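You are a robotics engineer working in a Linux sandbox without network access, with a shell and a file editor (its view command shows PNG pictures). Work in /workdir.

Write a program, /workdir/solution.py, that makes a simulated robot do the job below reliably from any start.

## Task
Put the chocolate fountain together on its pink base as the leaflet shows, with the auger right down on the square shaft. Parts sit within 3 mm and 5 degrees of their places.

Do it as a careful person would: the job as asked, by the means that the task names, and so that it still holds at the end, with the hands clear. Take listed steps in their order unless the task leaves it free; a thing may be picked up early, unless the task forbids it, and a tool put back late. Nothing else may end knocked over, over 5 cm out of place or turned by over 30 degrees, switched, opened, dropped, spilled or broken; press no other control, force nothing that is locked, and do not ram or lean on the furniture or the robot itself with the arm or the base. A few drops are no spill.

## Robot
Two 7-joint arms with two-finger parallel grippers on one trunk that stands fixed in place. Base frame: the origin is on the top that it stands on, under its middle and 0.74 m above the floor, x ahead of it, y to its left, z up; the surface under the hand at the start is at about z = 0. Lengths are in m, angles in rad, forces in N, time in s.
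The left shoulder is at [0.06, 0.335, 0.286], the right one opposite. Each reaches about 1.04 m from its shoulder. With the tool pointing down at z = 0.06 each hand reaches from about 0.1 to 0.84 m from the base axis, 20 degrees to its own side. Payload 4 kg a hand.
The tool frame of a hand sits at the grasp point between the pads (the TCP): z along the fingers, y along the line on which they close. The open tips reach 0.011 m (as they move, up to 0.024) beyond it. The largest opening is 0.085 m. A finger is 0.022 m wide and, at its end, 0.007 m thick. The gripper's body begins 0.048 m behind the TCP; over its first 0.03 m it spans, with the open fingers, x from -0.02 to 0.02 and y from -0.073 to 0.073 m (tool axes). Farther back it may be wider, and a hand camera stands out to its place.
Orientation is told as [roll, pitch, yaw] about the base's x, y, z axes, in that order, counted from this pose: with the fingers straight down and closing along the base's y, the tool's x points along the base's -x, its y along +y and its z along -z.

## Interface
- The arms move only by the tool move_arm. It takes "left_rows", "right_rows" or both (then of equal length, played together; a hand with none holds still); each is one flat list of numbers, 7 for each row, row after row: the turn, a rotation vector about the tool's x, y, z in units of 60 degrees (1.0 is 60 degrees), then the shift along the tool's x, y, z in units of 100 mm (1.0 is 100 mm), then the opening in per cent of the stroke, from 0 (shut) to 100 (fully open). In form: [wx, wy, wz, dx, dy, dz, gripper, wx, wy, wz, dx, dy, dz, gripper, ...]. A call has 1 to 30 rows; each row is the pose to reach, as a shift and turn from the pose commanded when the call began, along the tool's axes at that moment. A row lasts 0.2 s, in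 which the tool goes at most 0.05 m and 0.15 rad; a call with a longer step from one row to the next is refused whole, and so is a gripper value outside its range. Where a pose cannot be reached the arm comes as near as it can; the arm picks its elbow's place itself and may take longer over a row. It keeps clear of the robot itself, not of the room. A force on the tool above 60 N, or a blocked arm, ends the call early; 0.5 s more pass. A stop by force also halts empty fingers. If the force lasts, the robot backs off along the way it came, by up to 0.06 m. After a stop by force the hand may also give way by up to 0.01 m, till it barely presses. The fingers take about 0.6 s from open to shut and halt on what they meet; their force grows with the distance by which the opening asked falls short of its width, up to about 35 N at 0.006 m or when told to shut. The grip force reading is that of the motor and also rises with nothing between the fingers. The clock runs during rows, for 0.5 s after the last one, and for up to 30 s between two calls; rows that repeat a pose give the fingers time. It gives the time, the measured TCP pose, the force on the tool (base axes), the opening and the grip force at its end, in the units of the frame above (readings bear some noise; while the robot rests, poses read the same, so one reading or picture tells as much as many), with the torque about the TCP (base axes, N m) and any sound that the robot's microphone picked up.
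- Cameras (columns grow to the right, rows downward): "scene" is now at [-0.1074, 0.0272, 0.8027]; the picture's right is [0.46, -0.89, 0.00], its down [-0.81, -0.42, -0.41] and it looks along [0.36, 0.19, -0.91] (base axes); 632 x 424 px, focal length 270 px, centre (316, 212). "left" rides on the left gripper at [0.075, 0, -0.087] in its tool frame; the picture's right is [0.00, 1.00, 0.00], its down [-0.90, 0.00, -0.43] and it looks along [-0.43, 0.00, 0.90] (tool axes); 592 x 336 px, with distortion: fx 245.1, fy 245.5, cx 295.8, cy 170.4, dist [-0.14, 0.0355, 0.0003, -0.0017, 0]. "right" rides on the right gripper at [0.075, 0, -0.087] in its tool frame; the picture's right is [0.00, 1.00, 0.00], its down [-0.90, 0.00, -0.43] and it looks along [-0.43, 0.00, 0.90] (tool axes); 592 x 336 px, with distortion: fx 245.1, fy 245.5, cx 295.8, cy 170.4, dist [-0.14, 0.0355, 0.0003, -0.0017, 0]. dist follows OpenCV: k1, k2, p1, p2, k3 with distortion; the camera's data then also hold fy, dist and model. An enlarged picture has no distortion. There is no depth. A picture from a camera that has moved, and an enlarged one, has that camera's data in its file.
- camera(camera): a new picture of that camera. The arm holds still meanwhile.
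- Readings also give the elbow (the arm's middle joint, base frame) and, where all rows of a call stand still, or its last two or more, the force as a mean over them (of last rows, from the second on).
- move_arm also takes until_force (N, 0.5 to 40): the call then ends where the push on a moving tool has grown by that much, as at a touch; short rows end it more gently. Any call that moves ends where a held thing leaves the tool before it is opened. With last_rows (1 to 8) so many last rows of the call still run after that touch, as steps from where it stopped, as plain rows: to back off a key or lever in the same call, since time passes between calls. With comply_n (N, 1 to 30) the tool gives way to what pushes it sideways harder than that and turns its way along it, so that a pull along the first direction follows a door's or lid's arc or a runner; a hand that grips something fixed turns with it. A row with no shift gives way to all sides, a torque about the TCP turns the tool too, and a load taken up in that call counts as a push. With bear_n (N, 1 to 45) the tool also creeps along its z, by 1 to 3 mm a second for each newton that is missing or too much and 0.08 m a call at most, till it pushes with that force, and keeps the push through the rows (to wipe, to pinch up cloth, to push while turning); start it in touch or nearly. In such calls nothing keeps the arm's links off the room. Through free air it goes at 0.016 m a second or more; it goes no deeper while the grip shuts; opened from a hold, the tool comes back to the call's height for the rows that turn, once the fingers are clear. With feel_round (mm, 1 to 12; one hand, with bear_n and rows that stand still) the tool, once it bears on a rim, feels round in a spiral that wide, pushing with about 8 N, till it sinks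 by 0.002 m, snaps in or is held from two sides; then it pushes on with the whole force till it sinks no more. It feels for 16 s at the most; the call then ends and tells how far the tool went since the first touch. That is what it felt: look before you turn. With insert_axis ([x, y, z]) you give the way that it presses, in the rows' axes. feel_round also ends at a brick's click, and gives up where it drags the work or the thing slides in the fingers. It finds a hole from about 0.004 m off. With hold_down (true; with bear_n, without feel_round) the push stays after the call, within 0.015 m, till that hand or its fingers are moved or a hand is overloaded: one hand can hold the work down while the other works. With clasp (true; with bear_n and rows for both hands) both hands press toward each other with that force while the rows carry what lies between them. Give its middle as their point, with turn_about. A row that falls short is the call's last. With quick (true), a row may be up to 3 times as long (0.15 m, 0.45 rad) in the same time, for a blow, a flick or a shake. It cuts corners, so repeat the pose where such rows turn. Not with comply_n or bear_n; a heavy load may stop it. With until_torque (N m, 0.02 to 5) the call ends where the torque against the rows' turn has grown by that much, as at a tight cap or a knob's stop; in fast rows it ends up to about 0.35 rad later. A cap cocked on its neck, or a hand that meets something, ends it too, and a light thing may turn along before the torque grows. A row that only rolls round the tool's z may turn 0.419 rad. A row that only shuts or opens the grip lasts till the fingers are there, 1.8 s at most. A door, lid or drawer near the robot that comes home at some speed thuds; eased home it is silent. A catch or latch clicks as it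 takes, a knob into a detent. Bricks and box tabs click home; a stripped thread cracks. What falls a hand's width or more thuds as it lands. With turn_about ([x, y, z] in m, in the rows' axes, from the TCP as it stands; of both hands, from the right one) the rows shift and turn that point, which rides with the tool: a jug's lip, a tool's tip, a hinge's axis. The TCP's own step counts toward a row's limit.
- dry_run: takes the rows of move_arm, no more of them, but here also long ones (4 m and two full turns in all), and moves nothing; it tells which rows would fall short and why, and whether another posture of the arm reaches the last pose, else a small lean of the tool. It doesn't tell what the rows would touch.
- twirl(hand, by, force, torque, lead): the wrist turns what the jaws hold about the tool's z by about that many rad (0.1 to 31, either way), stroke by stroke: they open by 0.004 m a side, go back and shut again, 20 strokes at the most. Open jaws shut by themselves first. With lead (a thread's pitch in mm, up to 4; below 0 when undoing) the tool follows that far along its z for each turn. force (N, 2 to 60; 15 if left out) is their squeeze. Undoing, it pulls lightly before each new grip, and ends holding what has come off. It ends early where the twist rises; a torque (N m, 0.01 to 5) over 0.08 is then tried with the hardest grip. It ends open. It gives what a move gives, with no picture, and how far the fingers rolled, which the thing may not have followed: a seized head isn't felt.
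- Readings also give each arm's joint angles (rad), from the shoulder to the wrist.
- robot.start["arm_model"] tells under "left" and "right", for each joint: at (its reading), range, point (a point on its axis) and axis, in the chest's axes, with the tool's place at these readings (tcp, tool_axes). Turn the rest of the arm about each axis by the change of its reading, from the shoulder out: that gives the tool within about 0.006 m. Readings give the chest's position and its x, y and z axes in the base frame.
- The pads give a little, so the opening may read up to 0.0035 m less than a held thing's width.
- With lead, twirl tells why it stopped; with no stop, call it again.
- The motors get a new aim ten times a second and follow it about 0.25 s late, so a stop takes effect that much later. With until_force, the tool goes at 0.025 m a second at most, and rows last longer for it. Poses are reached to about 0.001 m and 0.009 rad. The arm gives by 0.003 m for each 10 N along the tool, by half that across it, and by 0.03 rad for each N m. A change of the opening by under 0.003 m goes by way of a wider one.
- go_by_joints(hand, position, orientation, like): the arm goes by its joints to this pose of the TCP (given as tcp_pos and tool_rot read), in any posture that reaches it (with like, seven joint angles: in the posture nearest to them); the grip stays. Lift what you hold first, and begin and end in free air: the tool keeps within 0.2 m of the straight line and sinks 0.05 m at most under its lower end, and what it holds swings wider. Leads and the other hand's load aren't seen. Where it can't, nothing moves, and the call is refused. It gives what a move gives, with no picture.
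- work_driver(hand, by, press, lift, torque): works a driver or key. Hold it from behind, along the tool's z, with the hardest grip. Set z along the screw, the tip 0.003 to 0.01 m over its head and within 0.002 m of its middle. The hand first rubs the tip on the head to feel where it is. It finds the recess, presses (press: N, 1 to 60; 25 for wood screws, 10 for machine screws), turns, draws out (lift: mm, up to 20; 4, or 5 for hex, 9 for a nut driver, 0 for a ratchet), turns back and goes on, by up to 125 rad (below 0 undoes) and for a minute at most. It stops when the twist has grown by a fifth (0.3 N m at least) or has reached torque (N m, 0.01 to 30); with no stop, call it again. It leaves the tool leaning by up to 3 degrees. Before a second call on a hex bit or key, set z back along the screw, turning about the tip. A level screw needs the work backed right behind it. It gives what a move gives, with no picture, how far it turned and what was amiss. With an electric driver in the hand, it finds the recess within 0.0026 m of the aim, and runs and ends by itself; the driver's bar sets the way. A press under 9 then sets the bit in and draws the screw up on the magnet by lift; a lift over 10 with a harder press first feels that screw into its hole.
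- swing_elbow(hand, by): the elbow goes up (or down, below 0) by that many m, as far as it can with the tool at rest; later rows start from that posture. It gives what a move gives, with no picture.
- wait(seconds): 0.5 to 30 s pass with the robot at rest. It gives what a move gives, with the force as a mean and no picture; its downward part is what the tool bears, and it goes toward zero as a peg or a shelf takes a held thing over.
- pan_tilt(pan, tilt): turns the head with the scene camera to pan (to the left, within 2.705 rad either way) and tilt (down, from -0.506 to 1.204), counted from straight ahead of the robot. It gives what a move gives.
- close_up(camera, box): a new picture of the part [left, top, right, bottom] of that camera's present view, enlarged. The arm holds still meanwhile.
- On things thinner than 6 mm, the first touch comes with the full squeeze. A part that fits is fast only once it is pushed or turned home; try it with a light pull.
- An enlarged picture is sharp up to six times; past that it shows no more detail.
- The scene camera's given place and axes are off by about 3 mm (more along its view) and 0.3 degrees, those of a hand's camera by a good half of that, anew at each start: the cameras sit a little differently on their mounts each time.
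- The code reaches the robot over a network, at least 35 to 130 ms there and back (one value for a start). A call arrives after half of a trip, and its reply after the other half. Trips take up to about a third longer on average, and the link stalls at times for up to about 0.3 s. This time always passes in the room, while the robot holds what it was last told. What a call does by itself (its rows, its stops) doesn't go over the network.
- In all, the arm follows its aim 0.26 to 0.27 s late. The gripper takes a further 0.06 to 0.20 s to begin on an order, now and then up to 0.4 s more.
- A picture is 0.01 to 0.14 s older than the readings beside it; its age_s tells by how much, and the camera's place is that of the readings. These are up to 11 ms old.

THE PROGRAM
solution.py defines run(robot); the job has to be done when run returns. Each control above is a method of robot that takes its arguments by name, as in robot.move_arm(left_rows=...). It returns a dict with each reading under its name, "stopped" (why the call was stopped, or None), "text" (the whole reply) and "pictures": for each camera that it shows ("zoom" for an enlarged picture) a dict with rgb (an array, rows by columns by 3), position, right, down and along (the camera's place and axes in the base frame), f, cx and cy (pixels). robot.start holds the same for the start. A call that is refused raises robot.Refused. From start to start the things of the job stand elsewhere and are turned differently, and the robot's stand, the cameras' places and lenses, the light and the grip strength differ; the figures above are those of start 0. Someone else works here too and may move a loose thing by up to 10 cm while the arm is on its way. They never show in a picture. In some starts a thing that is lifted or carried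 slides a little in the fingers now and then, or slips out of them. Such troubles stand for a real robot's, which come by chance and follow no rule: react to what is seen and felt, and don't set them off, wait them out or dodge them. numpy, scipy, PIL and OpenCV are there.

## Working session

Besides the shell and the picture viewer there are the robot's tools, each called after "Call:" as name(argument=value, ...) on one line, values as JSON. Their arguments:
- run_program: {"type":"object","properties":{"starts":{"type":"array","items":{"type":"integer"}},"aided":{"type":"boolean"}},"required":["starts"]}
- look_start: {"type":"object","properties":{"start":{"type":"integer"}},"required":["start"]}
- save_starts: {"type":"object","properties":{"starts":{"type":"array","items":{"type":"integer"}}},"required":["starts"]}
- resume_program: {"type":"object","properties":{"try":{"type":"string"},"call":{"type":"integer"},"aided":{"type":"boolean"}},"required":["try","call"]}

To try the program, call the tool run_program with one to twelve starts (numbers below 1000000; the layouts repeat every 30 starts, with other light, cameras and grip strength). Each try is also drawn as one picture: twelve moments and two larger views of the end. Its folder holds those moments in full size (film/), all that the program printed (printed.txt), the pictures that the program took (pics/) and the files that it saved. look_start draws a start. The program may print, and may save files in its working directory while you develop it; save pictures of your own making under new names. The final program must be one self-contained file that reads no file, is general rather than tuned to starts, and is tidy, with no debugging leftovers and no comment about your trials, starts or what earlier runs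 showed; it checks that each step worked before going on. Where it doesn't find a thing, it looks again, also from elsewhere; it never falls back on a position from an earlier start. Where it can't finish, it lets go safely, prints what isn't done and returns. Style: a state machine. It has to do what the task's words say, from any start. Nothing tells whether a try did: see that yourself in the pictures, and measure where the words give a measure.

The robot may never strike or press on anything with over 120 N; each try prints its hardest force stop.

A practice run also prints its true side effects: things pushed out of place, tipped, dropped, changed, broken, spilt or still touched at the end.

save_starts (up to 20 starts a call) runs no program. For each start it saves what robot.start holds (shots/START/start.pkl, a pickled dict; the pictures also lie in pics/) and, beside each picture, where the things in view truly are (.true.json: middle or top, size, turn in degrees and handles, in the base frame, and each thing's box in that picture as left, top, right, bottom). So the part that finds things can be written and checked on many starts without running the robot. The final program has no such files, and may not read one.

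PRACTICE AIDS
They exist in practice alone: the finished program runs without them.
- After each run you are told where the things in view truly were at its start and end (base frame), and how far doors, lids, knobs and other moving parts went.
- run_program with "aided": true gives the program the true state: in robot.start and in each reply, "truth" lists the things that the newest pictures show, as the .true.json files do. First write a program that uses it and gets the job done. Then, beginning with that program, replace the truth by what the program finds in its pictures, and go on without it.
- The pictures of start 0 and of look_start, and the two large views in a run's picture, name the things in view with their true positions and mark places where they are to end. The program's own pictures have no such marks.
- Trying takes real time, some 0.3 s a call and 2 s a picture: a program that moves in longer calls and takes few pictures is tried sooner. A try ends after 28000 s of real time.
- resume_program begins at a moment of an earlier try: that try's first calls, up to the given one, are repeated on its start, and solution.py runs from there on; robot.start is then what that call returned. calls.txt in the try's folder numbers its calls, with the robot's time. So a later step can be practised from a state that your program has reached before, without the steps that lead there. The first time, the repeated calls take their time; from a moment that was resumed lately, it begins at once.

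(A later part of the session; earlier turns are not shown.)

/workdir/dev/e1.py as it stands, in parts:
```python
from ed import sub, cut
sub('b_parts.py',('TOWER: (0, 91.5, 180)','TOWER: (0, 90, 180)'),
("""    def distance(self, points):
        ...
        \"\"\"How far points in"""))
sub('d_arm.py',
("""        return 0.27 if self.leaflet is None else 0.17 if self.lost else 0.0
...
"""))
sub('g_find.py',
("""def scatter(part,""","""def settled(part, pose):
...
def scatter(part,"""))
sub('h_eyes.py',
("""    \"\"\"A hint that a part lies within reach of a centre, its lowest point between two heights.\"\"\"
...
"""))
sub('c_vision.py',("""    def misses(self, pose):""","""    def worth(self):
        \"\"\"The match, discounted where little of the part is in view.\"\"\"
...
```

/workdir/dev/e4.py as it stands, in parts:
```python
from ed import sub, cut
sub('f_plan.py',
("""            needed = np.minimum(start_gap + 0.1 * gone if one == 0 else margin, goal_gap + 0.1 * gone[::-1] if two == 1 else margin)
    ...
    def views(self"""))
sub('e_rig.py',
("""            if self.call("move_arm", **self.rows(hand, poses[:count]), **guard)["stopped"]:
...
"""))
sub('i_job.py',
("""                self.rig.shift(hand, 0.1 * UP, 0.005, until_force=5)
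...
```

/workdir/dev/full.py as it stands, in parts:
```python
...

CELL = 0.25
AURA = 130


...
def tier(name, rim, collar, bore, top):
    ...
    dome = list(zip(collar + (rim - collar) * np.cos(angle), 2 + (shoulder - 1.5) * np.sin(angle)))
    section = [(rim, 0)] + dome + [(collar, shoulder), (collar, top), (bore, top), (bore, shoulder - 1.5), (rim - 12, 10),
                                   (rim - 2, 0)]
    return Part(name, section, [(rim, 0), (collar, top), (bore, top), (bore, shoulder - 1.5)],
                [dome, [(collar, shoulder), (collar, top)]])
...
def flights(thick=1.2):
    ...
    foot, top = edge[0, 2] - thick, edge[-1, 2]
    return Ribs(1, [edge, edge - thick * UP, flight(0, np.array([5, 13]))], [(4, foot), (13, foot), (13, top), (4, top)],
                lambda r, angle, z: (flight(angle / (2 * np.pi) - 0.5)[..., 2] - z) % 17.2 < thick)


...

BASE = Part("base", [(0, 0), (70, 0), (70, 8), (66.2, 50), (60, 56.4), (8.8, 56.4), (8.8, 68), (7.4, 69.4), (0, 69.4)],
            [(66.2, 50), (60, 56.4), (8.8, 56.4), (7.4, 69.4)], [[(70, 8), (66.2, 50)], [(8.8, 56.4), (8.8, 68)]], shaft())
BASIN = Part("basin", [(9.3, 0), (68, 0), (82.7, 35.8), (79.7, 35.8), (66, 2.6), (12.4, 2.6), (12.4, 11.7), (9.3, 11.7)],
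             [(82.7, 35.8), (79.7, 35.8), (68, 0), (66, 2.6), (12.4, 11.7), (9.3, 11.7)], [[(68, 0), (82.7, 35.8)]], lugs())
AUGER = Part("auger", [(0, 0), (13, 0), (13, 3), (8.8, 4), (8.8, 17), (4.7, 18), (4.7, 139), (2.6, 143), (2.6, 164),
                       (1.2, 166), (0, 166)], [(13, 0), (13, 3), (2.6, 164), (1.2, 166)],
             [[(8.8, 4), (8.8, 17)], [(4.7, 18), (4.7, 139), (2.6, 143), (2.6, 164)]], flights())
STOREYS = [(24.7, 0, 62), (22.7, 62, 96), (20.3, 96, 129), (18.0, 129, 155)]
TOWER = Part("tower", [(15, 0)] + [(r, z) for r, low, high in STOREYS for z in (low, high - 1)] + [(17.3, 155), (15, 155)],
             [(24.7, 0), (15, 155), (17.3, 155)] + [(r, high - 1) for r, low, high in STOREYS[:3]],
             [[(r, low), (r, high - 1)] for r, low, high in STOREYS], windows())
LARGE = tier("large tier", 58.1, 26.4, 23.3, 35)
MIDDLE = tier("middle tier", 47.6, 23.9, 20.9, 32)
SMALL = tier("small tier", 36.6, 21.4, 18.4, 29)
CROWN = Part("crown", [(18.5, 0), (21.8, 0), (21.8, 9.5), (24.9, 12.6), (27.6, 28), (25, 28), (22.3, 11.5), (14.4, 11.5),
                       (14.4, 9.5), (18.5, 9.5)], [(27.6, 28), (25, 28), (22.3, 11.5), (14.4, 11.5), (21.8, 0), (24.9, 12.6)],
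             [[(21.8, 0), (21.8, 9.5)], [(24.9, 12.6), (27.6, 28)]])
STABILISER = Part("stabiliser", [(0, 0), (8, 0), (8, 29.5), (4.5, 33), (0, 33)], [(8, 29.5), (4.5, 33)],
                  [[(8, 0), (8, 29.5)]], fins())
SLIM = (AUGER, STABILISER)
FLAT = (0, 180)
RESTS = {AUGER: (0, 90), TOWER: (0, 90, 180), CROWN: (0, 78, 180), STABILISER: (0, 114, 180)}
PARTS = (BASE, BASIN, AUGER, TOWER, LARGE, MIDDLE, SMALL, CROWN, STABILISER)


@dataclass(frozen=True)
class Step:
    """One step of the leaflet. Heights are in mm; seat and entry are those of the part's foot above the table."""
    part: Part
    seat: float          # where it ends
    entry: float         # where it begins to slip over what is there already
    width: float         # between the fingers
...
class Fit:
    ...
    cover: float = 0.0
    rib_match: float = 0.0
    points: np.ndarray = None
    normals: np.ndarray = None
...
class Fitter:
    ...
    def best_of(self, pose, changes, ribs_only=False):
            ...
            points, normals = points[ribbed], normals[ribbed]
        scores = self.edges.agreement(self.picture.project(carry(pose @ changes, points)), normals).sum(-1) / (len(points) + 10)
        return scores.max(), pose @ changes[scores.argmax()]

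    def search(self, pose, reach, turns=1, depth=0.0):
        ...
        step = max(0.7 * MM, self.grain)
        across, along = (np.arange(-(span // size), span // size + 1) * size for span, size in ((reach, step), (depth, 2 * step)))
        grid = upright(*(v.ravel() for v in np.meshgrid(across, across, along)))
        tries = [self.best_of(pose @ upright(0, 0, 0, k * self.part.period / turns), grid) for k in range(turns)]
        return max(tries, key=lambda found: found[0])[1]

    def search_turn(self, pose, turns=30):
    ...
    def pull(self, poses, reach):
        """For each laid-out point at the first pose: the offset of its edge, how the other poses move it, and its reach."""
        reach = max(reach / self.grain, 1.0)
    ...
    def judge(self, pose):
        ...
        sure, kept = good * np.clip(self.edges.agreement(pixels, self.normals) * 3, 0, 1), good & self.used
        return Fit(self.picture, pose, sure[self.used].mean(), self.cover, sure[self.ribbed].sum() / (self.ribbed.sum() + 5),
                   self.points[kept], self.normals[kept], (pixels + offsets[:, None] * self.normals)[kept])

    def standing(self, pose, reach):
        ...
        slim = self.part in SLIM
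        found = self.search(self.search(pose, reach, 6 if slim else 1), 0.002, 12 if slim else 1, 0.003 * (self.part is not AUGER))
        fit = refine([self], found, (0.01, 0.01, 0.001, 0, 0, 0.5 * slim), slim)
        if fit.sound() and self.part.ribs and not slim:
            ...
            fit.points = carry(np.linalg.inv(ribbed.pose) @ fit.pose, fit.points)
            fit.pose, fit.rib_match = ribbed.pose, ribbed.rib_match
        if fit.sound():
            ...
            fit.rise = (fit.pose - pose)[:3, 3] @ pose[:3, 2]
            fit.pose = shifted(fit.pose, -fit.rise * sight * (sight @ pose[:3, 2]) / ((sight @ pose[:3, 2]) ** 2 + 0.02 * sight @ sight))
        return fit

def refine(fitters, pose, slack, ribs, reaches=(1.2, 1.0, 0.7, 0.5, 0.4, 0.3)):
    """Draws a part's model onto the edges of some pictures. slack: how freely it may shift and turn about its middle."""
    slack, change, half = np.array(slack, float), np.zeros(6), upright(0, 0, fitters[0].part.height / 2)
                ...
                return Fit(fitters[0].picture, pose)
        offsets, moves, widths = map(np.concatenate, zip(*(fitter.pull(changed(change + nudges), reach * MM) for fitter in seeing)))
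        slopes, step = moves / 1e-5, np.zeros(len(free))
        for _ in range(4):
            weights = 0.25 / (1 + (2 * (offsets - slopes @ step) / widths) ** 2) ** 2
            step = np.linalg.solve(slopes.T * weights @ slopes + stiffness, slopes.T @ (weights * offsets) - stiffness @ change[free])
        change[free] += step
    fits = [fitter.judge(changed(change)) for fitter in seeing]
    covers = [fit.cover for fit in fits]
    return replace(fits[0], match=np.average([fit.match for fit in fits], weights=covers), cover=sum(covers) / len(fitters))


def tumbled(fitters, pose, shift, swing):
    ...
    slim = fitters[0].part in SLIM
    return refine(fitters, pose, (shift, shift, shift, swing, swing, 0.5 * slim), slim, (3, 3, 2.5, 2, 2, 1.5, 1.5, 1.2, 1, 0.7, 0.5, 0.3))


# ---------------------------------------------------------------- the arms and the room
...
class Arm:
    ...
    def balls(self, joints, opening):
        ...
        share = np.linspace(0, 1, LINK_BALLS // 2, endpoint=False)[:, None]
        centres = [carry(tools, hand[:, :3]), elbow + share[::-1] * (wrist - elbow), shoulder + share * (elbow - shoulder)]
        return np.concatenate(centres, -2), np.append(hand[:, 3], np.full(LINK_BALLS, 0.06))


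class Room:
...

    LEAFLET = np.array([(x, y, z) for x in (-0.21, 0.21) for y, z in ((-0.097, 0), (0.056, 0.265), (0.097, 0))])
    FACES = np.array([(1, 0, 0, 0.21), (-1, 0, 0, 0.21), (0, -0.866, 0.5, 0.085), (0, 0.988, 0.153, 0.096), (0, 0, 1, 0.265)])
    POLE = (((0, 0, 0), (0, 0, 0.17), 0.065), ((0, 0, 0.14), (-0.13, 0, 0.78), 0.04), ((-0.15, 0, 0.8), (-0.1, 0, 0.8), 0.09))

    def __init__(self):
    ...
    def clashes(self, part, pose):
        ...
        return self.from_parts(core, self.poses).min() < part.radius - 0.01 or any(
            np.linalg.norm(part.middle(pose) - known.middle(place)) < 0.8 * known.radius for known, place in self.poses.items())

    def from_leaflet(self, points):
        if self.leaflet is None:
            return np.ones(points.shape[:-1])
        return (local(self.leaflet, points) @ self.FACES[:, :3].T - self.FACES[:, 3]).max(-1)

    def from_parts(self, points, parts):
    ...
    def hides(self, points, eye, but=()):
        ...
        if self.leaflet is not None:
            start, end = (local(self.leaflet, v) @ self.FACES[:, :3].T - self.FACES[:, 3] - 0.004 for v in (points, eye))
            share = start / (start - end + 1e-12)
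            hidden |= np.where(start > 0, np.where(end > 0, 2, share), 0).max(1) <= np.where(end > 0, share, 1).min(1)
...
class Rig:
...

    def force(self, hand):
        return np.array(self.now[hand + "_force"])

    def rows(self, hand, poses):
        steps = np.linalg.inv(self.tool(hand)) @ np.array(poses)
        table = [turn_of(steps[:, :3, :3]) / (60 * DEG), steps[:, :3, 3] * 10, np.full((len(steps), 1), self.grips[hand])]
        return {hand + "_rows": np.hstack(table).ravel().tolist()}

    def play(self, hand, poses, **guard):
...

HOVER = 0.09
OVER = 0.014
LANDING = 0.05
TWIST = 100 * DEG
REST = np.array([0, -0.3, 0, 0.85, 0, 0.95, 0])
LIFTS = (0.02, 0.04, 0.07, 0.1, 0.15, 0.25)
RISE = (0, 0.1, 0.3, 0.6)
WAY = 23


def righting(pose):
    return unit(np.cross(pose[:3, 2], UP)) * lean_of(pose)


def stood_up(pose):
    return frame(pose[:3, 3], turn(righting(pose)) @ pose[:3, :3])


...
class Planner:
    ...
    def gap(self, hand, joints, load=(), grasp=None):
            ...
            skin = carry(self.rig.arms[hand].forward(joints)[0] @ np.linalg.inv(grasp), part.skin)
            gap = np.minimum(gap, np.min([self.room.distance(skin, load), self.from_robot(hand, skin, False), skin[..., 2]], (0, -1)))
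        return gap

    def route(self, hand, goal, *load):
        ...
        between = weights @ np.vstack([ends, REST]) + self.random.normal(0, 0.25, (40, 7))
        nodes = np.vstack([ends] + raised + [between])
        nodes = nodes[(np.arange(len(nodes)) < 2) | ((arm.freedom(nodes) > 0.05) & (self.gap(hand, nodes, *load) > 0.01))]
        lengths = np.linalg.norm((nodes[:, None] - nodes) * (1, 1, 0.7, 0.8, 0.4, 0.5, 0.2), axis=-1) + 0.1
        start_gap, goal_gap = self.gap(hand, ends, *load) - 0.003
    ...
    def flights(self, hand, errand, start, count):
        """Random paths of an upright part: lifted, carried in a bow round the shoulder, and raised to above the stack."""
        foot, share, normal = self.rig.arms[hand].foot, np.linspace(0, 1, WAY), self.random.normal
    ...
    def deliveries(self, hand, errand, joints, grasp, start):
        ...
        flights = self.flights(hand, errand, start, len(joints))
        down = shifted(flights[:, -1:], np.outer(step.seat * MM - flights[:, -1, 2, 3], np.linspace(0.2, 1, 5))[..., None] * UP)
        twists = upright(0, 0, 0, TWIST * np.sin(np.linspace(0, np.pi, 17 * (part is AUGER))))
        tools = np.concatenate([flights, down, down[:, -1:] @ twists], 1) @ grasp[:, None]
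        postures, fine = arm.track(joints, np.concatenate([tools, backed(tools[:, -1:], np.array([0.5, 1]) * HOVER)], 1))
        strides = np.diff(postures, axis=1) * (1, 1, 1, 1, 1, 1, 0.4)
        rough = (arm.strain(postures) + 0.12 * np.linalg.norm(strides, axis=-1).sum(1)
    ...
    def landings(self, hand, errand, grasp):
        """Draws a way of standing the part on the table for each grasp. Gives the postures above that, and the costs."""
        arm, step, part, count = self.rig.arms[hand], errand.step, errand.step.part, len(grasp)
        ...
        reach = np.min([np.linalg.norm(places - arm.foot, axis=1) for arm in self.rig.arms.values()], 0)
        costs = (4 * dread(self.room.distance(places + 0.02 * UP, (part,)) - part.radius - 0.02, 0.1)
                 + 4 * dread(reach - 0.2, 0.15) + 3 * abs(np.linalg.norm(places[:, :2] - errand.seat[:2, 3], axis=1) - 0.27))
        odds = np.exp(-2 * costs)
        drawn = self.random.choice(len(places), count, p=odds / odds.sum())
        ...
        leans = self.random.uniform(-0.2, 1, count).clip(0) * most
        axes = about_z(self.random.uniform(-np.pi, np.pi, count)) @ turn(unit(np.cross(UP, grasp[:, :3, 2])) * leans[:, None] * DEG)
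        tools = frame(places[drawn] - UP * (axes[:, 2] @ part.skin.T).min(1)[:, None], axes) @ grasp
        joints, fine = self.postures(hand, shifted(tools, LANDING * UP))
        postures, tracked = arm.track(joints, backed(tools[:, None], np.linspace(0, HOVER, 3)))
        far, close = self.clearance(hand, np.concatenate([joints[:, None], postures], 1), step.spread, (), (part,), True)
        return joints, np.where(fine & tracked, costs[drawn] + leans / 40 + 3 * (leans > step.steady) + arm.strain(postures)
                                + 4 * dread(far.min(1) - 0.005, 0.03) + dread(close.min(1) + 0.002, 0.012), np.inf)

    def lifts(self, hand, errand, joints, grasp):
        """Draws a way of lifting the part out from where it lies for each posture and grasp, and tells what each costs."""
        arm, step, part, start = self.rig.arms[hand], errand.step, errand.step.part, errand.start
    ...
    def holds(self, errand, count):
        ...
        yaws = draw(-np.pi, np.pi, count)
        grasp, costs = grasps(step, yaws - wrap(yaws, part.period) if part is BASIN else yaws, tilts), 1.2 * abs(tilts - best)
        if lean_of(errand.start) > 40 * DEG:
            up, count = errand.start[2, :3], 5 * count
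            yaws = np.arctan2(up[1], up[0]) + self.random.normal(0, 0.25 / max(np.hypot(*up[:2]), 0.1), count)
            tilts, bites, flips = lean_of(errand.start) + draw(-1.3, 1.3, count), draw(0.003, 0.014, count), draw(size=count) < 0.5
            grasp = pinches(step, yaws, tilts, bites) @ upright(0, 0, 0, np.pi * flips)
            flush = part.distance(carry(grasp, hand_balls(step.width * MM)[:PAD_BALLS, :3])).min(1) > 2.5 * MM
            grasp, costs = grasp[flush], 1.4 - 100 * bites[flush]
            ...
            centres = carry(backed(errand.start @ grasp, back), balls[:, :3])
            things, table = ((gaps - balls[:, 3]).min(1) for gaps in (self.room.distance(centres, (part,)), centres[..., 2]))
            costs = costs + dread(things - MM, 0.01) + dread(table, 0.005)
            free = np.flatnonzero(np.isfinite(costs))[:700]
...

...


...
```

```bash
cd /workdir/dev; python - <<'E'
from ed import sub,cut
sub('b_parts.py',
('''    section = [(rim, 0)] + dome + [(collar, shoulder), (collar, top), (bore, top), (bore, shoulder - 1.5), (rim - 12, 10),
                                   (rim - 2, 0)]
''','''    section = [(rim, 0), *dome, (collar, shoulder), (collar, top),
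               (bore, top), (bore, shoulder - 1.5), (rim - 12, 10), (rim - 2, 0)]
'''),
('''    return Ribs(1, [edge, edge - thick * UP, flight(0, np.array([5, 13]))], [(4, foot), (13, foot), (13, top), (4, top)],
''','''    return Ribs(1, [edge, edge - thick * UP, flight(0, np.array([5, 13]))],
                [(4, foot), (13, foot), (13, top), (4, top)],
'''))
cut('b_parts.py','BASE = Part(','SLIM = ','''BASE = Part("base",
            [(0, 0), (70, 0), (70, 8), (66.2, 50), (60, 56.4), (8.8, 56.4), (8.8, 68), (7.4, 69.4), (0, 69.4)],
            [(66.2, 50), (60, 56.4), (8.8, 56.4), (7.4, 69.4)],
            [[(70, 8), (66.2, 50)], [(8.8, 56.4), (8.8, 68)]], shaft())
BASIN = Part("basin",
             [(9.3, 0), (68, 0), (82.7, 35.8), (79.7, 35.8), (66, 2.6), (12.4, 2.6), (12.4, 11.7), (9.3, 11.7)],
             [(82.7, 35.8), (79.7, 35.8), (68, 0), (66, 2.6), (12.4, 11.7), (9.3, 11.7)],
             [[(68, 0), (82.7, 35.8)]], lugs())
AUGER = Part("auger",
             [(0, 0), (13, 0), (13, 3), (8.8, 4), (8.8, 17), (4.7, 18), (4.7, 139), (2.6, 143), (2.6, 164),
              (1.2, 166), (0, 166)],
             [(13, 0), (13, 3), (2.6, 164), (1.2, 166)],
             [[(8.8, 4), (8.8, 17)], [(4.7, 18), (4.7, 139), (2.6, 143), (2.6, 164)]], flights())
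STOREYS = [(24.7, 0, 62), (22.7, 62, 96), (20.3, 96, 129), (18.0, 129, 155)]
TOWER = Part("tower",
             [(15, 0)] + [(r, z) for r, low, high in STOREYS for z in (low, high - 1)] + [(17.3, 155), (15, 155)],
             [(24.7, 0), (15, 155), (17.3, 155)] + [(r, high - 1) for r, low, high in STOREYS[:3]],
             [[(r, low), (r, high - 1)] for r, low, high in STOREYS], windows())
LARGE = tier("large tier", 58.1, 26.4, 23.3, 35)
MIDDLE = tier("middle tier", 47.6, 23.9, 20.9, 32)
SMALL = tier("small tier", 36.6, 21.4, 18.4, 29)
CROWN = Part("crown",
             [(18.5, 0), (21.8, 0), (21.8, 9.5), (24.9, 12.6), (27.6, 28), (25, 28), (22.3, 11.5), (14.4, 11.5),
              (14.4, 9.5), (18.5, 9.5)],
             [(27.6, 28), (25, 28), (22.3, 11.5), (14.4, 11.5), (21.8, 0), (24.9, 12.6)],
             [[(21.8, 0), (21.8, 9.5)], [(24.9, 12.6), (27.6, 28)]])
STABILISER = Part("stabiliser",
                  [(0, 0), (8, 0), (8, 29.5), (4.5, 33), (0, 33)],
                  [(8, 29.5), (4.5, 33)],
                  [[(8, 0), (8, 29.5)]], fins())
''')
sub('b_parts.py',('''FLAT = (0, 180)
RESTS = {AUGER: (0, 90), TOWER: (0, 90, 180), CROWN: (0, 78, 180), STABILISER: (0, 114, 180)}
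PARTS = (BASE, BASIN, AUGER, TOWER, LARGE, MIDDLE, SMALL, CROWN, STABILISER)
''','''PARTS = (BASE, BASIN, AUGER, TOWER, LARGE, MIDDLE, SMALL, CROWN, STABILISER)

# The leans (degrees) in which a part can come to rest on the table.
RESTS = dict.fromkeys(PARTS, (0, 180)) | {AUGER: (0, 90), TOWER: (0, 90, 180), CROWN: (0, 78, 180),
                                          STABILISER: (0, 114, 180)}
'''),
('''CELL = 0.25
AURA = 130
''','''CELL = 0.25      # mm, the grain of a part's section map
AURA = 130       # mm, how far round a part its distances are tabled
'''))
sub('c_vision.py',
('''        scores = self.edges.agreement(self.picture.project(carry(pose @ changes, points)), normals).sum(-1) / (len(points) + 10)
''','''        pixels = self.picture.project(carry(pose @ changes, points))
        scores = self.edges.agreement(pixels, normals).sum(-1) / (len(points) + 10)
'''),
('''        across, along = (np.arange(-(span // size), span // size + 1) * size for span, size in ((reach, step), (depth, 2 * step)))
        grid = upright(*(v.ravel() for v in np.meshgrid(across, across, along)))
        tries = [self.best_of(pose @ upright(0, 0, 0, k * self.part.period / turns), grid) for k in range(turns)]
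''','''        across, along = (np.arange(-(span // size), span // size + 1) * size
                         for span, size in ((reach, step), (depth, 2 * step)))
        shifts = upright(*(v.ravel() for v in np.meshgrid(across, across, along)))
        tries = [self.best_of(pose @ upright(0, 0, 0, k * self.part.period / turns), shifts) for k in range(turns)]
'''),
('''"""For each laid-out point at the first pose: the offset of its edge, how the other poses move it, and its reach."""''',
 '''"""For each laid-out point at the first pose: its edge's offset, how the other poses move it, its reach."""'''),
('''        return Fit(self.picture, pose, sure[self.used].mean(), self.cover, sure[self.ribbed].sum() / (self.ribbed.sum() + 5),
''','''        return Fit(self.picture, pose, sure[self.used].mean(), self.cover,
'''),
('''    rib_match: float = 0.0
''',''),
('''        found = self.search(self.search(pose, reach, 6 if slim else 1), 0.002, 12 if slim else 1, 0.003 * (self.part is not AUGER))
''','''        found = self.search(pose, reach, 6 if slim else 1)
        found = self.search(found, 0.002, 12 if slim else 1, 0.003 * (self.part is not AUGER))
'''),
('''fit.pose, fit.rib_match = ribbed.pose, ribbed.rib_match''','fit.pose = ribbed.pose'),
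('''            fit.pose = shifted(fit.pose, -fit.rise * sight * (sight @ pose[:3, 2]) / ((sight @ pose[:3, 2]) ** 2 + 0.02 * sight @ sight))
''','''            steep = sight @ pose[:3, 2]
            fit.pose = shifted(fit.pose, -fit.rise * sight * steep / (steep ** 2 + 0.02 * sight @ sight))
'''),
('''"""Draws a part's model onto the edges of some pictures. slack: how freely it may shift and turn about its middle."""''',
 '''"""Draws a part's model onto the edges of some pictures. slack: how freely it shifts and turns about its middle."""'''),
('''        offsets, moves, widths = map(np.concatenate, zip(*(fitter.pull(changed(change + nudges), reach * MM) for fitter in seeing)))
''','''        pulls = [fitter.pull(changed(change + nudges), reach * MM) for fitter in seeing]
        offsets, moves, widths = map(np.concatenate, zip(*pulls))
'''),
('''            step = np.linalg.solve(slopes.T * weights @ slopes + stiffness, slopes.T @ (weights * offsets) - stiffness @ change[free])
''','''            step = np.linalg.solve(slopes.T * weights @ slopes + stiffness,
                                   slopes.T @ (weights * offsets) - stiffness @ change[free])
'''),
('''    return replace(fits[0], match=np.average([fit.match for fit in fits], weights=covers), cover=sum(covers) / len(fitters))
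''','''    match = np.average([fit.match for fit in fits], weights=covers)
    return replace(fits[0], match=match, cover=sum(covers) / len(fitters))
'''),
('''    return refine(fitters, pose, (shift, shift, shift, swing, swing, 0.5 * slim), slim, (3, 3, 2.5, 2, 2, 1.5, 1.5, 1.2, 1, 0.7, 0.5, 0.3))
''','''    return refine(fitters, pose, (shift, shift, shift, swing, swing, 0.5 * slim), slim,
                  (3, 3, 2.5, 2, 2, 1.5, 1.5, 1.2, 1, 0.7, 0.5, 0.3))
'''))
sub('d_arm.py',
('''        centres = [carry(tools, hand[:, :3]), elbow + share[::-1] * (wrist - elbow), shoulder + share * (elbow - shoulder)]
''','''        centres = [carry(tools, hand[:, :3]), elbow + share[::-1] * (wrist - elbow),
                   shoulder + share * (elbow - shoulder)]
'''),
('''    LEAFLET = np.array(''','''    # The corners and the faces of the leaflet's stand, and the head camera's pole as rods.
    LEAFLET = np.array('''),
('''(0, 0.988, 0.153, 0.096), (0, 0, 1, 0.265)])''','''(0, 0.988, 0.153, 0.096),
                      (0, 0, 1, 0.265)])'''),
('''0.78), 0.04), ((-0.15''','''0.78), 0.04),
            ((-0.15'''),
('''            np.linalg.norm(part.middle(pose) - known.middle(place)) < 0.8 * known.radius for known, place in self.poses.items())''',
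'''            np.linalg.norm(part.middle(pose) - known.middle(place)) < 0.8 * known.radius
            for known, place in self.poses.items())'''),
('''            start, end = (local(self.leaflet, v) @ self.FACES[:, :3].T - self.FACES[:, 3] - 0.004 for v in (points, eye))
''','''            start, end = (self.from_faces(v) - 0.004 for v in (points, eye))
'''),
('''    def from_leaflet(self, points):
        if self.leaflet is None:
            return np.ones(points.shape[:-1])
        return (local(self.leaflet, points) @ self.FACES[:, :3].T - self.FACES[:, 3]).max(-1)
''','''    def from_faces(self, points):
        return local(self.leaflet, points) @ self.FACES[:, :3].T - self.FACES[:, 3]

    def from_leaflet(self, points):
        return np.ones(points.shape[:-1]) if self.leaflet is None else self.from_faces(points).max(-1)
'''))
sub('e_rig.py',
('''        table = [turn_of(steps[:, :3, :3]) / (60 * DEG), steps[:, :3, 3] * 10, np.full((len(steps), 1), self.grips[hand])]
        return {hand + "_rows": np.hstack(table).ravel().tolist()}
''','''        turns, shifts = turn_of(steps[:, :3, :3]) / (60 * DEG), steps[:, :3, 3] / (100 * MM)
        return {hand + "_rows": np.hstack([turns, shifts, np.full((len(steps), 1), self.grips[hand])]).ravel().tolist()}
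'''),
('''    def force(self, hand):
        return np.array(self.now[hand + "_force"])

''',''))
sub('f_plan.py',
('''HOVER = 0.09
OVER = 0.014
LANDING = 0.05
TWIST = 100 * DEG
REST = np.array([0, -0.3, 0, 0.85, 0, 0.95, 0])
LIFTS = (0.02, 0.04, 0.07, 0.1, 0.15, 0.25)
RISE = (0, 0.1, 0.3, 0.6)
WAY = 23
''','''HOVER = 0.09         # how far behind a grasp the hand begins to reach for it
OVER = 0.014         # how far above the stack a part arrives
LANDING = 0.05       # how far above the table a part arrives that is set aside
TWIST = 100 * DEG    # the turn within which the auger's socket must meet the square shaft
REST = np.array([0, -0.3, 0, 0.85, 0, 0.95, 0])
LIFTS = (0.02, 0.04, 0.07, 0.1, 0.15, 0.25)
RISE = (0, 0.1, 0.3, 0.6)
WAY = 23             # poses on a flight
'''),
('''def righting(pose):
    return unit(np.cross(pose[:3, 2], UP)) * lean_of(pose)


def stood_up(pose):
    return frame(pose[:3, 3], turn(righting(pose)) @ pose[:3, :3])
''','''def stood_up(pose):
    return frame(pose[:3, 3], turn(unit(np.cross(pose[:3, 2], UP)) * lean_of(pose)) @ pose[:3, :3])
'''),
('''            gap = np.minimum(gap, np.min([self.room.distance(skin, load), self.from_robot(hand, skin, False), skin[..., 2]], (0, -1)))
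''','''            gaps = self.room.distance(skin, load), self.from_robot(hand, skin, False), skin[..., 2]
            gap = np.minimum(gap, np.min(gaps, (0, -1)))
'''),
('''        nodes = np.vstack([ends] + raised + [between])
        nodes = nodes[(np.arange(len(nodes)) < 2) | ((arm.freedom(nodes) > 0.05) & (self.gap(hand, nodes, *load) > 0.01))]
''','''        nodes = np.vstack(raised + [between])
        nodes = np.vstack([ends, nodes[(arm.freedom(nodes) > 0.05) & (self.gap(hand, nodes, *load) > 0.01)]])
'''),
('''"""Random paths of an upright part: lifted, carried in a bow round the shoulder, and raised to above the stack."""''',
 '''"""Random paths of an upright part: lifted, carried in a bow round the shoulder, raised to above the stack."""'''),
('''        down = shifted(flights[:, -1:], np.outer(step.seat * MM - flights[:, -1, 2, 3], np.linspace(0.2, 1, 5))[..., None] * UP)
''','''        drops = np.outer(step.seat * MM - flights[:, -1, 2, 3], np.linspace(0.2, 1, 5))
        down = shifted(flights[:, -1:], drops[..., None] * UP)
'''),
('''        postures, fine = arm.track(joints, np.concatenate([tools, backed(tools[:, -1:], np.array([0.5, 1]) * HOVER)], 1))
''','''        retreats = backed(tools[:, -1:], np.array([0.5, 1]) * HOVER)
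        postures, fine = arm.track(joints, np.concatenate([tools, retreats], 1))
'''),
('''"""Draws a way of standing the part on the table for each grasp. Gives the postures above that, and the costs."""''',
 '''"""Draws a way of standing the part on the table for each grasp. Gives the postures above it, and the costs."""'''),
('''        costs = (4 * dread(self.room.distance(places + 0.02 * UP, (part,)) - part.radius - 0.02, 0.1)
                 + 4 * dread(reach - 0.2, 0.15) + 3 * abs(np.linalg.norm(places[:, :2] - errand.seat[:2, 3], axis=1) - 0.27))
''','''        way = np.linalg.norm(places[:, :2] - errand.seat[:2, 3], axis=1)
        costs = (4 * dread(self.room.distance(places + 0.02 * UP, (part,)) - part.radius - 0.02, 0.1)
                 + 4 * dread(reach - 0.2, 0.15) + 3 * abs(way - 0.27))
'''),
('''        axes = about_z(self.random.uniform(-np.pi, np.pi, count)) @ turn(unit(np.cross(UP, grasp[:, :3, 2])) * leans[:, None] * DEG)
''','''        tipped = turn(unit(np.cross(UP, grasp[:, :3, 2])) * leans[:, None] * DEG)
        axes = about_z(self.random.uniform(-np.pi, np.pi, count)) @ tipped
'''),
('''        far, close = self.clearance(hand, np.concatenate([joints[:, None], postures], 1), step.spread, (), (part,), True)
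        return joints, np.where(fine & tracked, costs[drawn] + leans / 40 + 3 * (leans > step.steady) + arm.strain(postures)
                                + 4 * dread(far.min(1) - 0.005, 0.03) + dread(close.min(1) + 0.002, 0.012), np.inf)
''','''        far, close = self.clearance(hand, np.hstack([joints[:, None], postures]), step.spread, (), (part,), True)
        costs = (costs[drawn] + leans / 40 + 3 * (leans > step.steady) + arm.strain(postures)
                 + 4 * dread(far.min(1) - 0.005, 0.03) + dread(close.min(1) + 0.002, 0.012))
        return joints, np.where(fine & tracked, costs, np.inf)
'''),
('''"""Draws a way of lifting the part out from where it lies for each posture and grasp, and tells what each costs."""''',
 '''"""Draws a way of lifting the part from where it lies for each posture and grasp, and tells what each costs."""'''),
('''        grasp, costs = grasps(step, yaws - wrap(yaws, part.period) if part is BASIN else yaws, tilts), 1.2 * abs(tilts - best)
''','''        yaws -= wrap(yaws, part.period) if part is BASIN else 0
        grasp, costs = grasps(step, yaws, tilts), 1.2 * abs(tilts - best)
'''),
('''            tilts, bites, flips = lean_of(errand.start) + draw(-1.3, 1.3, count), draw(0.003, 0.014, count), draw(size=count) < 0.5
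            grasp = pinches(step, yaws, tilts, bites) @ upright(0, 0, 0, np.pi * flips)
''','''            tilts, bites = lean_of(errand.start) + draw(-1.3, 1.3, count), draw(0.003, 0.014, count)
            grasp = pinches(step, yaws, tilts, bites) @ upright(0, 0, 0, np.pi * (draw(size=count) < 0.5))
'''),
('''            things, table = ((gaps - balls[:, 3]).min(1) for gaps in (self.room.distance(centres, (part,)), centres[..., 2]))
''','''            things, table = (np.array([self.room.distance(centres, (part,)), centres[..., 2]]) - balls[:, 3]).min(-1)
'''),
('''        costs += np.where(fine, 4 * dread(far.min(1) - 0.002, 0.03) + dread(close.min(1), 0.008) + arm.strain(postures), np.inf)
''','''        costs += 4 * dread(far.min(1) - 0.002, 0.03) + dread(close.min(1), 0.008) + arm.strain(postures)
        costs[~fine] = np.inf
'''),
('''        for count in (500, 1500):
            flights, costs = self.deliveries(hand, errand, np.tile(self.rig.joints(hand), (count, 1)), np.tile(grasp, (count, 1, 1)),
                                             self.rig.tool(hand) @ np.linalg.inv(grasp))
''','''        start = self.rig.tool(hand) @ np.linalg.inv(grasp)
        for count in (500, 1500):
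            joints = np.tile(self.rig.joints(hand), (count, 1))
            flights, costs = self.deliveries(hand, errand, joints, np.tile(grasp, (count, 1, 1)), start)
'''))
sub('g_find.py',
('''PINK = -0.34
''','''PINK = -0.34         # hues under this are the base's
'''),
('''        contrast = picture.table_at(carry(poses, points + width * outward)) - picture.table_at(carry(poses, points - width * outward))
''','''        outside, inside = (picture.table_at(carry(poses, points + way * outward)) for way in (width, -width))
'''),
('scores = (contrast + edges).mean(-1)','scores = (outside - inside + edges).mean(-1)'),
('''    points, ways, ribbed = part.edges(polar(distance * np.sin(slant), spin, distance * np.cos(slant) + part.height / 2), 2.5 * MM)
''','''    eye = polar(distance * np.sin(slant), spin, distance * np.cos(slant) + part.height / 2)
    points, ways, ribbed = part.edges(eye, 2.5 * MM)
'''),
('''    kept = [np.flatnonzero(~ribbed)] + [np.flatnonzero(ribbed)] * (part in SLIM)
    kept = np.concatenate([some[np.linspace(0, len(some) - 1, min(len(some), 90 // len(kept))).astype(int)] for some in kept])
    inner = polar(0.004, np.arange(12) * 2.4, np.linspace(0.1, 0.8, 12) * part.height) if part in SLIM else rim - 0.005 * outward
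    return points[kept], ways[kept], inner, rim + 0.005 * outward
''','''    kinds = [np.flatnonzero(~ribbed)] + [np.flatnonzero(ribbed)] * (part in SLIM)
    kept = np.concatenate([kind[np.linspace(0, len(kind) - 1, min(len(kind), 90 // len(kinds))).astype(int)]
                           for kind in kinds])
    core = polar(0.004, np.arange(12) * 2.4, np.linspace(0.1, 0.8, 12) * part.height)
    return points[kept], ways[kept], core if part in SLIM else rim - 0.005 * outward, rim + 0.005 * outward
'''),
('''    aspects = 6 * np.rint(np.arccos(unit(sights)[:, 2]) / 0.08) + (np.rint(6 * spins / part.period) % 6 if part in SLIM else 0)
''','''    aspects = 6 * np.rint(np.arccos(unit(sights)[:, 2]) / 0.08)
    aspects += np.rint(6 * spins / part.period) % 6 if part in SLIM else 0
'''),
('''    leans = np.where(RANDOM.random(count) < 0.3, RANDOM.choice(RESTS.get(part, FLAT), count) * DEG, np.arccos(RANDOM.uniform(-1, 1, count)))
    axes = leaning(leans)
    around = polar(reach * RANDOM.random(count) ** 0.7, RANDOM.uniform(0, 2 * np.pi, count), RANDOM.uniform(*heights, count) + part.stature(axes))
''','''    axes = leaning(np.where(RANDOM.random(count) < 0.3, RANDOM.choice(RESTS[part], count) * DEG,
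                            np.arccos(RANDOM.uniform(-1, 1, count))))
    around = polar(reach * RANDOM.random(count) ** 0.7, RANDOM.uniform(0, 2 * np.pi, count),
                   RANDOM.uniform(*heights, count) + part.stature(axes))
'''),
('np.array(RESTS.get(part, FLAT))','np.array(RESTS[part])'),
('''        poses, scores = peaks(part, poses, np.mean([spot(picture, part, poses, grain * MM) for picture in pictures], 0), kept, 0.012)
''','''        scores = np.mean([spot(picture, part, poses, grain * MM) for picture in pictures], 0)
        poses, scores = peaks(part, poses, scores, kept, 0.012)
'''))
sub('h_eyes.py',
('''                cv2.circle(known, picture.project(centre).astype(int).tolist(), int(0.9 * radius / picture.grain(centre)), 1, -1)
''','''                pixel = picture.project(centre).astype(int).tolist()
                cv2.circle(known, pixel, int(0.9 * radius / picture.grain(centre)), 1, -1)
'''),
('''        places = grid(np.maximum(low, (self.room.far - 0.8, self.room.ends[0])), np.minimum(high, (self.room.far, self.room.ends[1])), step)
        return places[self.room.distance(places + 0.01 * UP) > 0.005]
''','''        """Points between two corners that are on the table and clear of the known things."""
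        far, ends = self.room.far, self.room.ends
        places = grid(np.maximum(low, (far - TABLE_DEPTH, ends[0])), np.minimum(high, (far, ends[1])), step)
        return places[self.room.distance(places + 0.01 * UP) > 0.005]
'''),
('(room.far - 0.79, room.ends[0] + 0.01)','(room.far - TABLE_DEPTH + 0.01, room.ends[0] + 0.01)'),
('''        return [self.free_places((near, low), (far, high), 0.003) for near, far in ((-1, 0.27), (0.27, 1)) for low, high in zip(cuts, cuts[1:])]
''','''        return [self.free_places((near, low), (far, high), 0.003)
                for near, far in ((-1, 0.27), (0.27, 1)) for low, high in zip(cuts, cuts[1:])]
'''),
('''                guesses += [(score, part, pose) for pose, score in zip(*peaks(part, poses, spot(picture, part, poses), 3, 0.025))]
''','''                poses, scores = peaks(part, poses, spot(picture, part, poses), 3, 0.025)
                guesses += [(score, part, pose) for pose, score in zip(poses, scores)]
'''),
('RESTS.get(part, FLAT)','RESTS[part]'),
('''                leads += [Lead(score, part, part.middle(pose)) for pose, score in zip(poses[:1], scores) if score > 0.33]
''','''                if len(poses) and scores[0] > 0.33:
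                    leads.append(Lead(scores[0], part, part.middle(poses[0])))
'''),
('''            poses = scatter(part, peaks(part, poses, spot(picture, part, poses, 3.5 * MM), 100, 0.015)[0], 60, 0.004, True)
''','''            poses = peaks(part, poses, spot(picture, part, poses, 3.5 * MM), 100, 0.015)[0]
            poses = scatter(part, poses, 60, 0.004, True)
'''),
('''        return [part for part in doubted if self.fitter("scene", part, poses[part], 0.01).standing(poses[part], 0.01).match < 0.25]
''','''        return [part for part in doubted
                if self.fitter("scene", part, poses[part], 0.01).standing(poses[part], 0.01).match < 0.25]
'''))
sub('g_find.py',("RANDOM = np.random.default_rng(1)\n","RANDOM = np.random.default_rng(1)\nTABLE_DEPTH = 0.8\n"))
sub('i_job.py',
('''PATIENCE = 12
GIVE = 0.0045
''','''PATIENCE = 12        # how often a state may be entered for one part
GIVE = 0.0045        # how far the opening may differ from a held part's width
'''),
('''            costs -= 3 * np.min([abs(wrap(np.arctan2(*eyes[:, 1::-1, 0].T) - np.arctan2(*eye[1::-1, 0]))) for eye in earlier], 0)
''','''            headings = np.arctan2(eyes[:, 1, 0], eyes[:, 0, 0])
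            costs -= 3 * np.min([abs(wrap(headings - np.arctan2(eye[1, 0], eye[0, 0]))) for eye in earlier], 0)
'''),
('''"""Brings a camera to where it sees most of some places round a centre, away from earlier eyes. Gives its hand."""''',
 '''"""Brings a camera to where it sees most places round a centre, away from earlier eyes. Gives its hand."""'''),
('''        ring = lead.centre + polar(lead.reach + 0.6 * part.size, np.arange(12) * np.pi / 6, np.resize((-0.6, 0.6), 12) * part.size)
''','''        ring = lead.centre + polar(lead.reach + 0.6 * part.size, np.arange(12) * np.pi / 6,
                                   np.resize((-0.6, 0.6), 12) * part.size)
'''),
('''                leads = self.eyes.scan(hand, [self.eyes.free_places(centre[:2] - 0.2, centre[:2] + 0.2, 0.003)], self.upset)
                self.pursue([lead for lead in leads if lead.score > 0.42])
''','''                tile = self.eyes.free_places(centre[:2] - 0.2, centre[:2] + 0.2, 0.003)
                self.pursue([lead for lead in self.eyes.scan(hand, [tile], self.upset) if lead.score > 0.42])
'''),
('''"""What may be done next, in order of choice. What lies on the stack or has fallen over is first stood on the table."""''',
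 '''"""What may be done next, in order of choice. What has fallen on the stack or over is first stood aside."""'''),
('''        strays = [step for step in STEPS[self.done:] if step.part.middle(poses[step.part])[2] > 0.05 + step.part.stature(poses[step.part][:3, :3])]
''','''        strays = [step for step in STEPS[self.done:] if step.part.lowest(poses[step.part]) > 0.05]
'''),
('''            if any(self.go(self.hand, joints, (self.part,), self.grasp) for joints in self.planner.landing(self.hand, errand, self.grasp)):
''','''            landings = self.planner.landing(self.hand, errand, self.grasp)
            if any(self.go(self.hand, joints, (self.part,), self.grasp) for joints in landings):
'''),
('''        standing = [part for part in PARTS[self.done + 1:] if part not in self.room.lost and lean_of(self.room.poses[part]) < DEG]
        return self.lose(*self.eyes.gone(standing))
''','''        known = [part for part in PARTS[self.done + 1:] if part not in self.room.lost]
        return self.lose(*self.eyes.gone(known))
'''),
('''        gone = self.eyes.gone([part for part in PARTS[self.done + bool(self.done):] if lean_of(poses[part]) < DEG])
        if gone:
''','''        if gone := self.eyes.gone(PARTS[self.done + 1:] if self.done else PARTS):
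'''))
sub('h_eyes.py',('''        """Those of some parts that the head camera no longer sees in their places."""''','''        """Those of some parts that the head camera no longer sees standing in their places."""'''),
('''if self.in_sight("scene", part, poses[part]) > 0.7]''','''if lean_of(poses[part]) < DEG and self.in_sight("scene", part, poses[part]) > 0.7]'''))
E
cd ..; python - <<'E'
s=open('dev/wrap.py').read()
s=s.replace(" r{f.rib_match:.2f}","").replace("_call=Rig.call\n","_call=Rig.call\nRig.force=lambda s,h:np.array(s.now[h+'_force'])\n")
open('dev/wrap.py','w').write(s)
E
sh dev/mk.sh; awk 'length>120 {print FILENAME":"FNR": "$0}' src/*.py; grep -n "FLAT\|righting\|rib_match" dev/full.py dev/inj.py dev/snap.py dev/show.py; cat dev/p6.py | head -40
```

```text
2097 dev/full.py
src/h_eyes.py:139:         parts = [part for part in parts if lean_of(poses[part]) < DEG and self.in_sight("scene", part, poses[part]) > 0.7]
from p3 import *
import full
W=float(sys.argv[1])
if W:
    full.LIFTS=(0.02, 0.04, 0.07, 0.1, 0.15, 0.25)
    def exposure(self, part, flights):
        places = flights[:, -WAY:, :3, 3]
        gaps = self.room.distance(places * (1, 1, 0) + 0.02 * UP, (part,)) - part.radius
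        lengths = np.linalg.norm(np.diff(places[..., :2], axis=1), axis=-1)
        return (lengths * (1 + 8 * np.clip(1 - gaps[:, 1:] / 0.03, 0, 1))).sum(1) + W * places[..., 2].mean(1)
    Planner.exposure=exposure
for s in map(int,sys.argv[2:]):
    rig,room,pl=setup(s); room.lost=set(); stack=(BASE,); B=room.poses[BASE]; out=[]; t=time.time()
    for step in STEPS[:3]:
        part=step.part; seat=shifted(B,UP*step.seat*MM)
        if part in room.poses and part is not BASIN:
            e=Errand(step,room.poses[part],seat,stack,False)
            p=min([pl.fetch(h,e,600) for h in HANDS],key=lambda p:p.cost)
            q,_=rig.arms[p.hand].solve(p.joints,e.start@p.grasp,15); rig.q[p.hand]=q; rig.o=step.width*MM
            F=pl.delivery(p.hand,e,p.grasp); z=F[-WAY:,2,3]*1000; P=F[-WAY:,:3,3]
            Q=rig.arms[p.hand].track(q[None],(F@p.grasp)[None])[0][0]; g=pl.clearance(p.hand,Q,rig.o,stack,(part,),True)[0].min()
            out.append(f"{part.name} c{p.cost:.1f} h{z[0]:3.0f} mean{z.mean():3.0f} len{np.linalg.norm(np.diff(P[:,:2],axis=0),axis=1).sum()*1000:.0f} gap{g*1000:.0f}")
            rig.q[p.hand]=REST.copy(); rig.o=.085
        room.poses[part]=seat; stack+=(part,)
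    print(s,' | '.join(out),flush=True)
```

```bash
cd /workdir/dev; python - <<'E'
from ed import sub
sub('h_eyes.py',('''        parts = [part for part in parts if lean_of(poses[part]) < DEG and self.in_sight("scene", part, poses[part]) > 0.7]
''','''        parts = [part for part in parts
                 if lean_of(poses[part]) < DEG and self.in_sight("scene", part, poses[part]) > 0.7]
'''))
E
sh mk.sh; timeout 250 python p6.py 0 3 11 2>&1 | tail -5;  timeout 200 python p3.py l 3 2>&1 | tail -5; sed -n 1,30p d5.py
```

```text
2098 dev/full.py
3 tower c4.1 h 20 mean 98 len438 gap69
11 auger c4.0 h 20 mean 56 len353 gap30 | tower c3.5 h 20 mean 74 len590 gap30
 3 -  1.2/t73/v21/l0/r0.4  1.2/t52/v28/l2/r0.3  1.6/t59/v56/l7/r0.4 31s
from d1 import *
np.set_printoptions(precision=0)
def err(part,pose,t): return f"d{(part.middle(pose)-t['centre'])*1000} l{lean_of(pose)/DEG:.0f}/{t['tilt']}"
class Fake:
    def __init__(s,L,es): s.start=L['start']; s.es=es
    def close_up(s,camera,box):
        e=s.es.pop(0) if len(s.es)>1 else s.es[0]; return {'pictures':{'zoom':dict(e['data'],rgb=cv2.imdecode(e['jpg'],1))}}
def setup(D,es,cam):
    L=loadlog(D['id'].split('.')[0].replace('s','_start')); rig=Rig(Fake(L,list(es))); rig.now.update(es[0]['now']); rig.mounts[cam]=es[0]['mount']
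    rig.wholes['scene']=dict(D['whole']['data'],rgb=cv2.imdecode(D['whole']['jpg'],1))
    r=Room(); r.leaflet=D['leaflet']; r.ends=D['ends']; r.far=D['far']; r.poses={BYNAME[n]:T for n,T in D['room'].items() if T[0,3]<1.5}
    return Eyes(rig,r)
if __name__=='__main__':
  DS=drops(); mode=sys.argv[1]
  for i in map(int,sys.argv[2:]):
    D=DS[i]; part=BYNAME[D['part']]; t=D['truth']; stack=tuple(BYNAME[n] for n in D['stack']); t0=time.time()
    if mode=='t':
      for cam,es in (('scene',D['zooms']),(D['hands'][0]['camera'],D['hands'][:1])) if D['hands'] else ():
        E=setup(D,es,cam); leads=E.scan(cam,[E.free_places((-1,-1),(1,1),.003)],[part],.55,True); T=E.room.poses.get(part)
        print(i,part.name,t['tilt'],cam,f'{time.time()-t0:.0f}s','' if T is None else err(part,T,t),' | '.join(f"{l.score:.2f} {(l.centre-t['centre'])*1000}" for l in leads))
    else:
        views=[]
        for e in D['hands']:
            cam=e['camera']; E=setup(D,[e],cam)
            if i in(9,12): stack=stack[:2]; del E.room.poses[AUGER]
            for p in list(E.room.poses):
                if p not in stack and apart(E.room.poses[p],E.room.poses[BASE])<.1: del E.room.poses[p]
            views.append((E.explain(pic_of(e),stack),E.blocker()))
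        h=(.056,.22 if TOWER in stack else .1)
        for p in [part]+([] if mode=='s' else [q for q in PARTS[len(stack):] if q is not part]):
```

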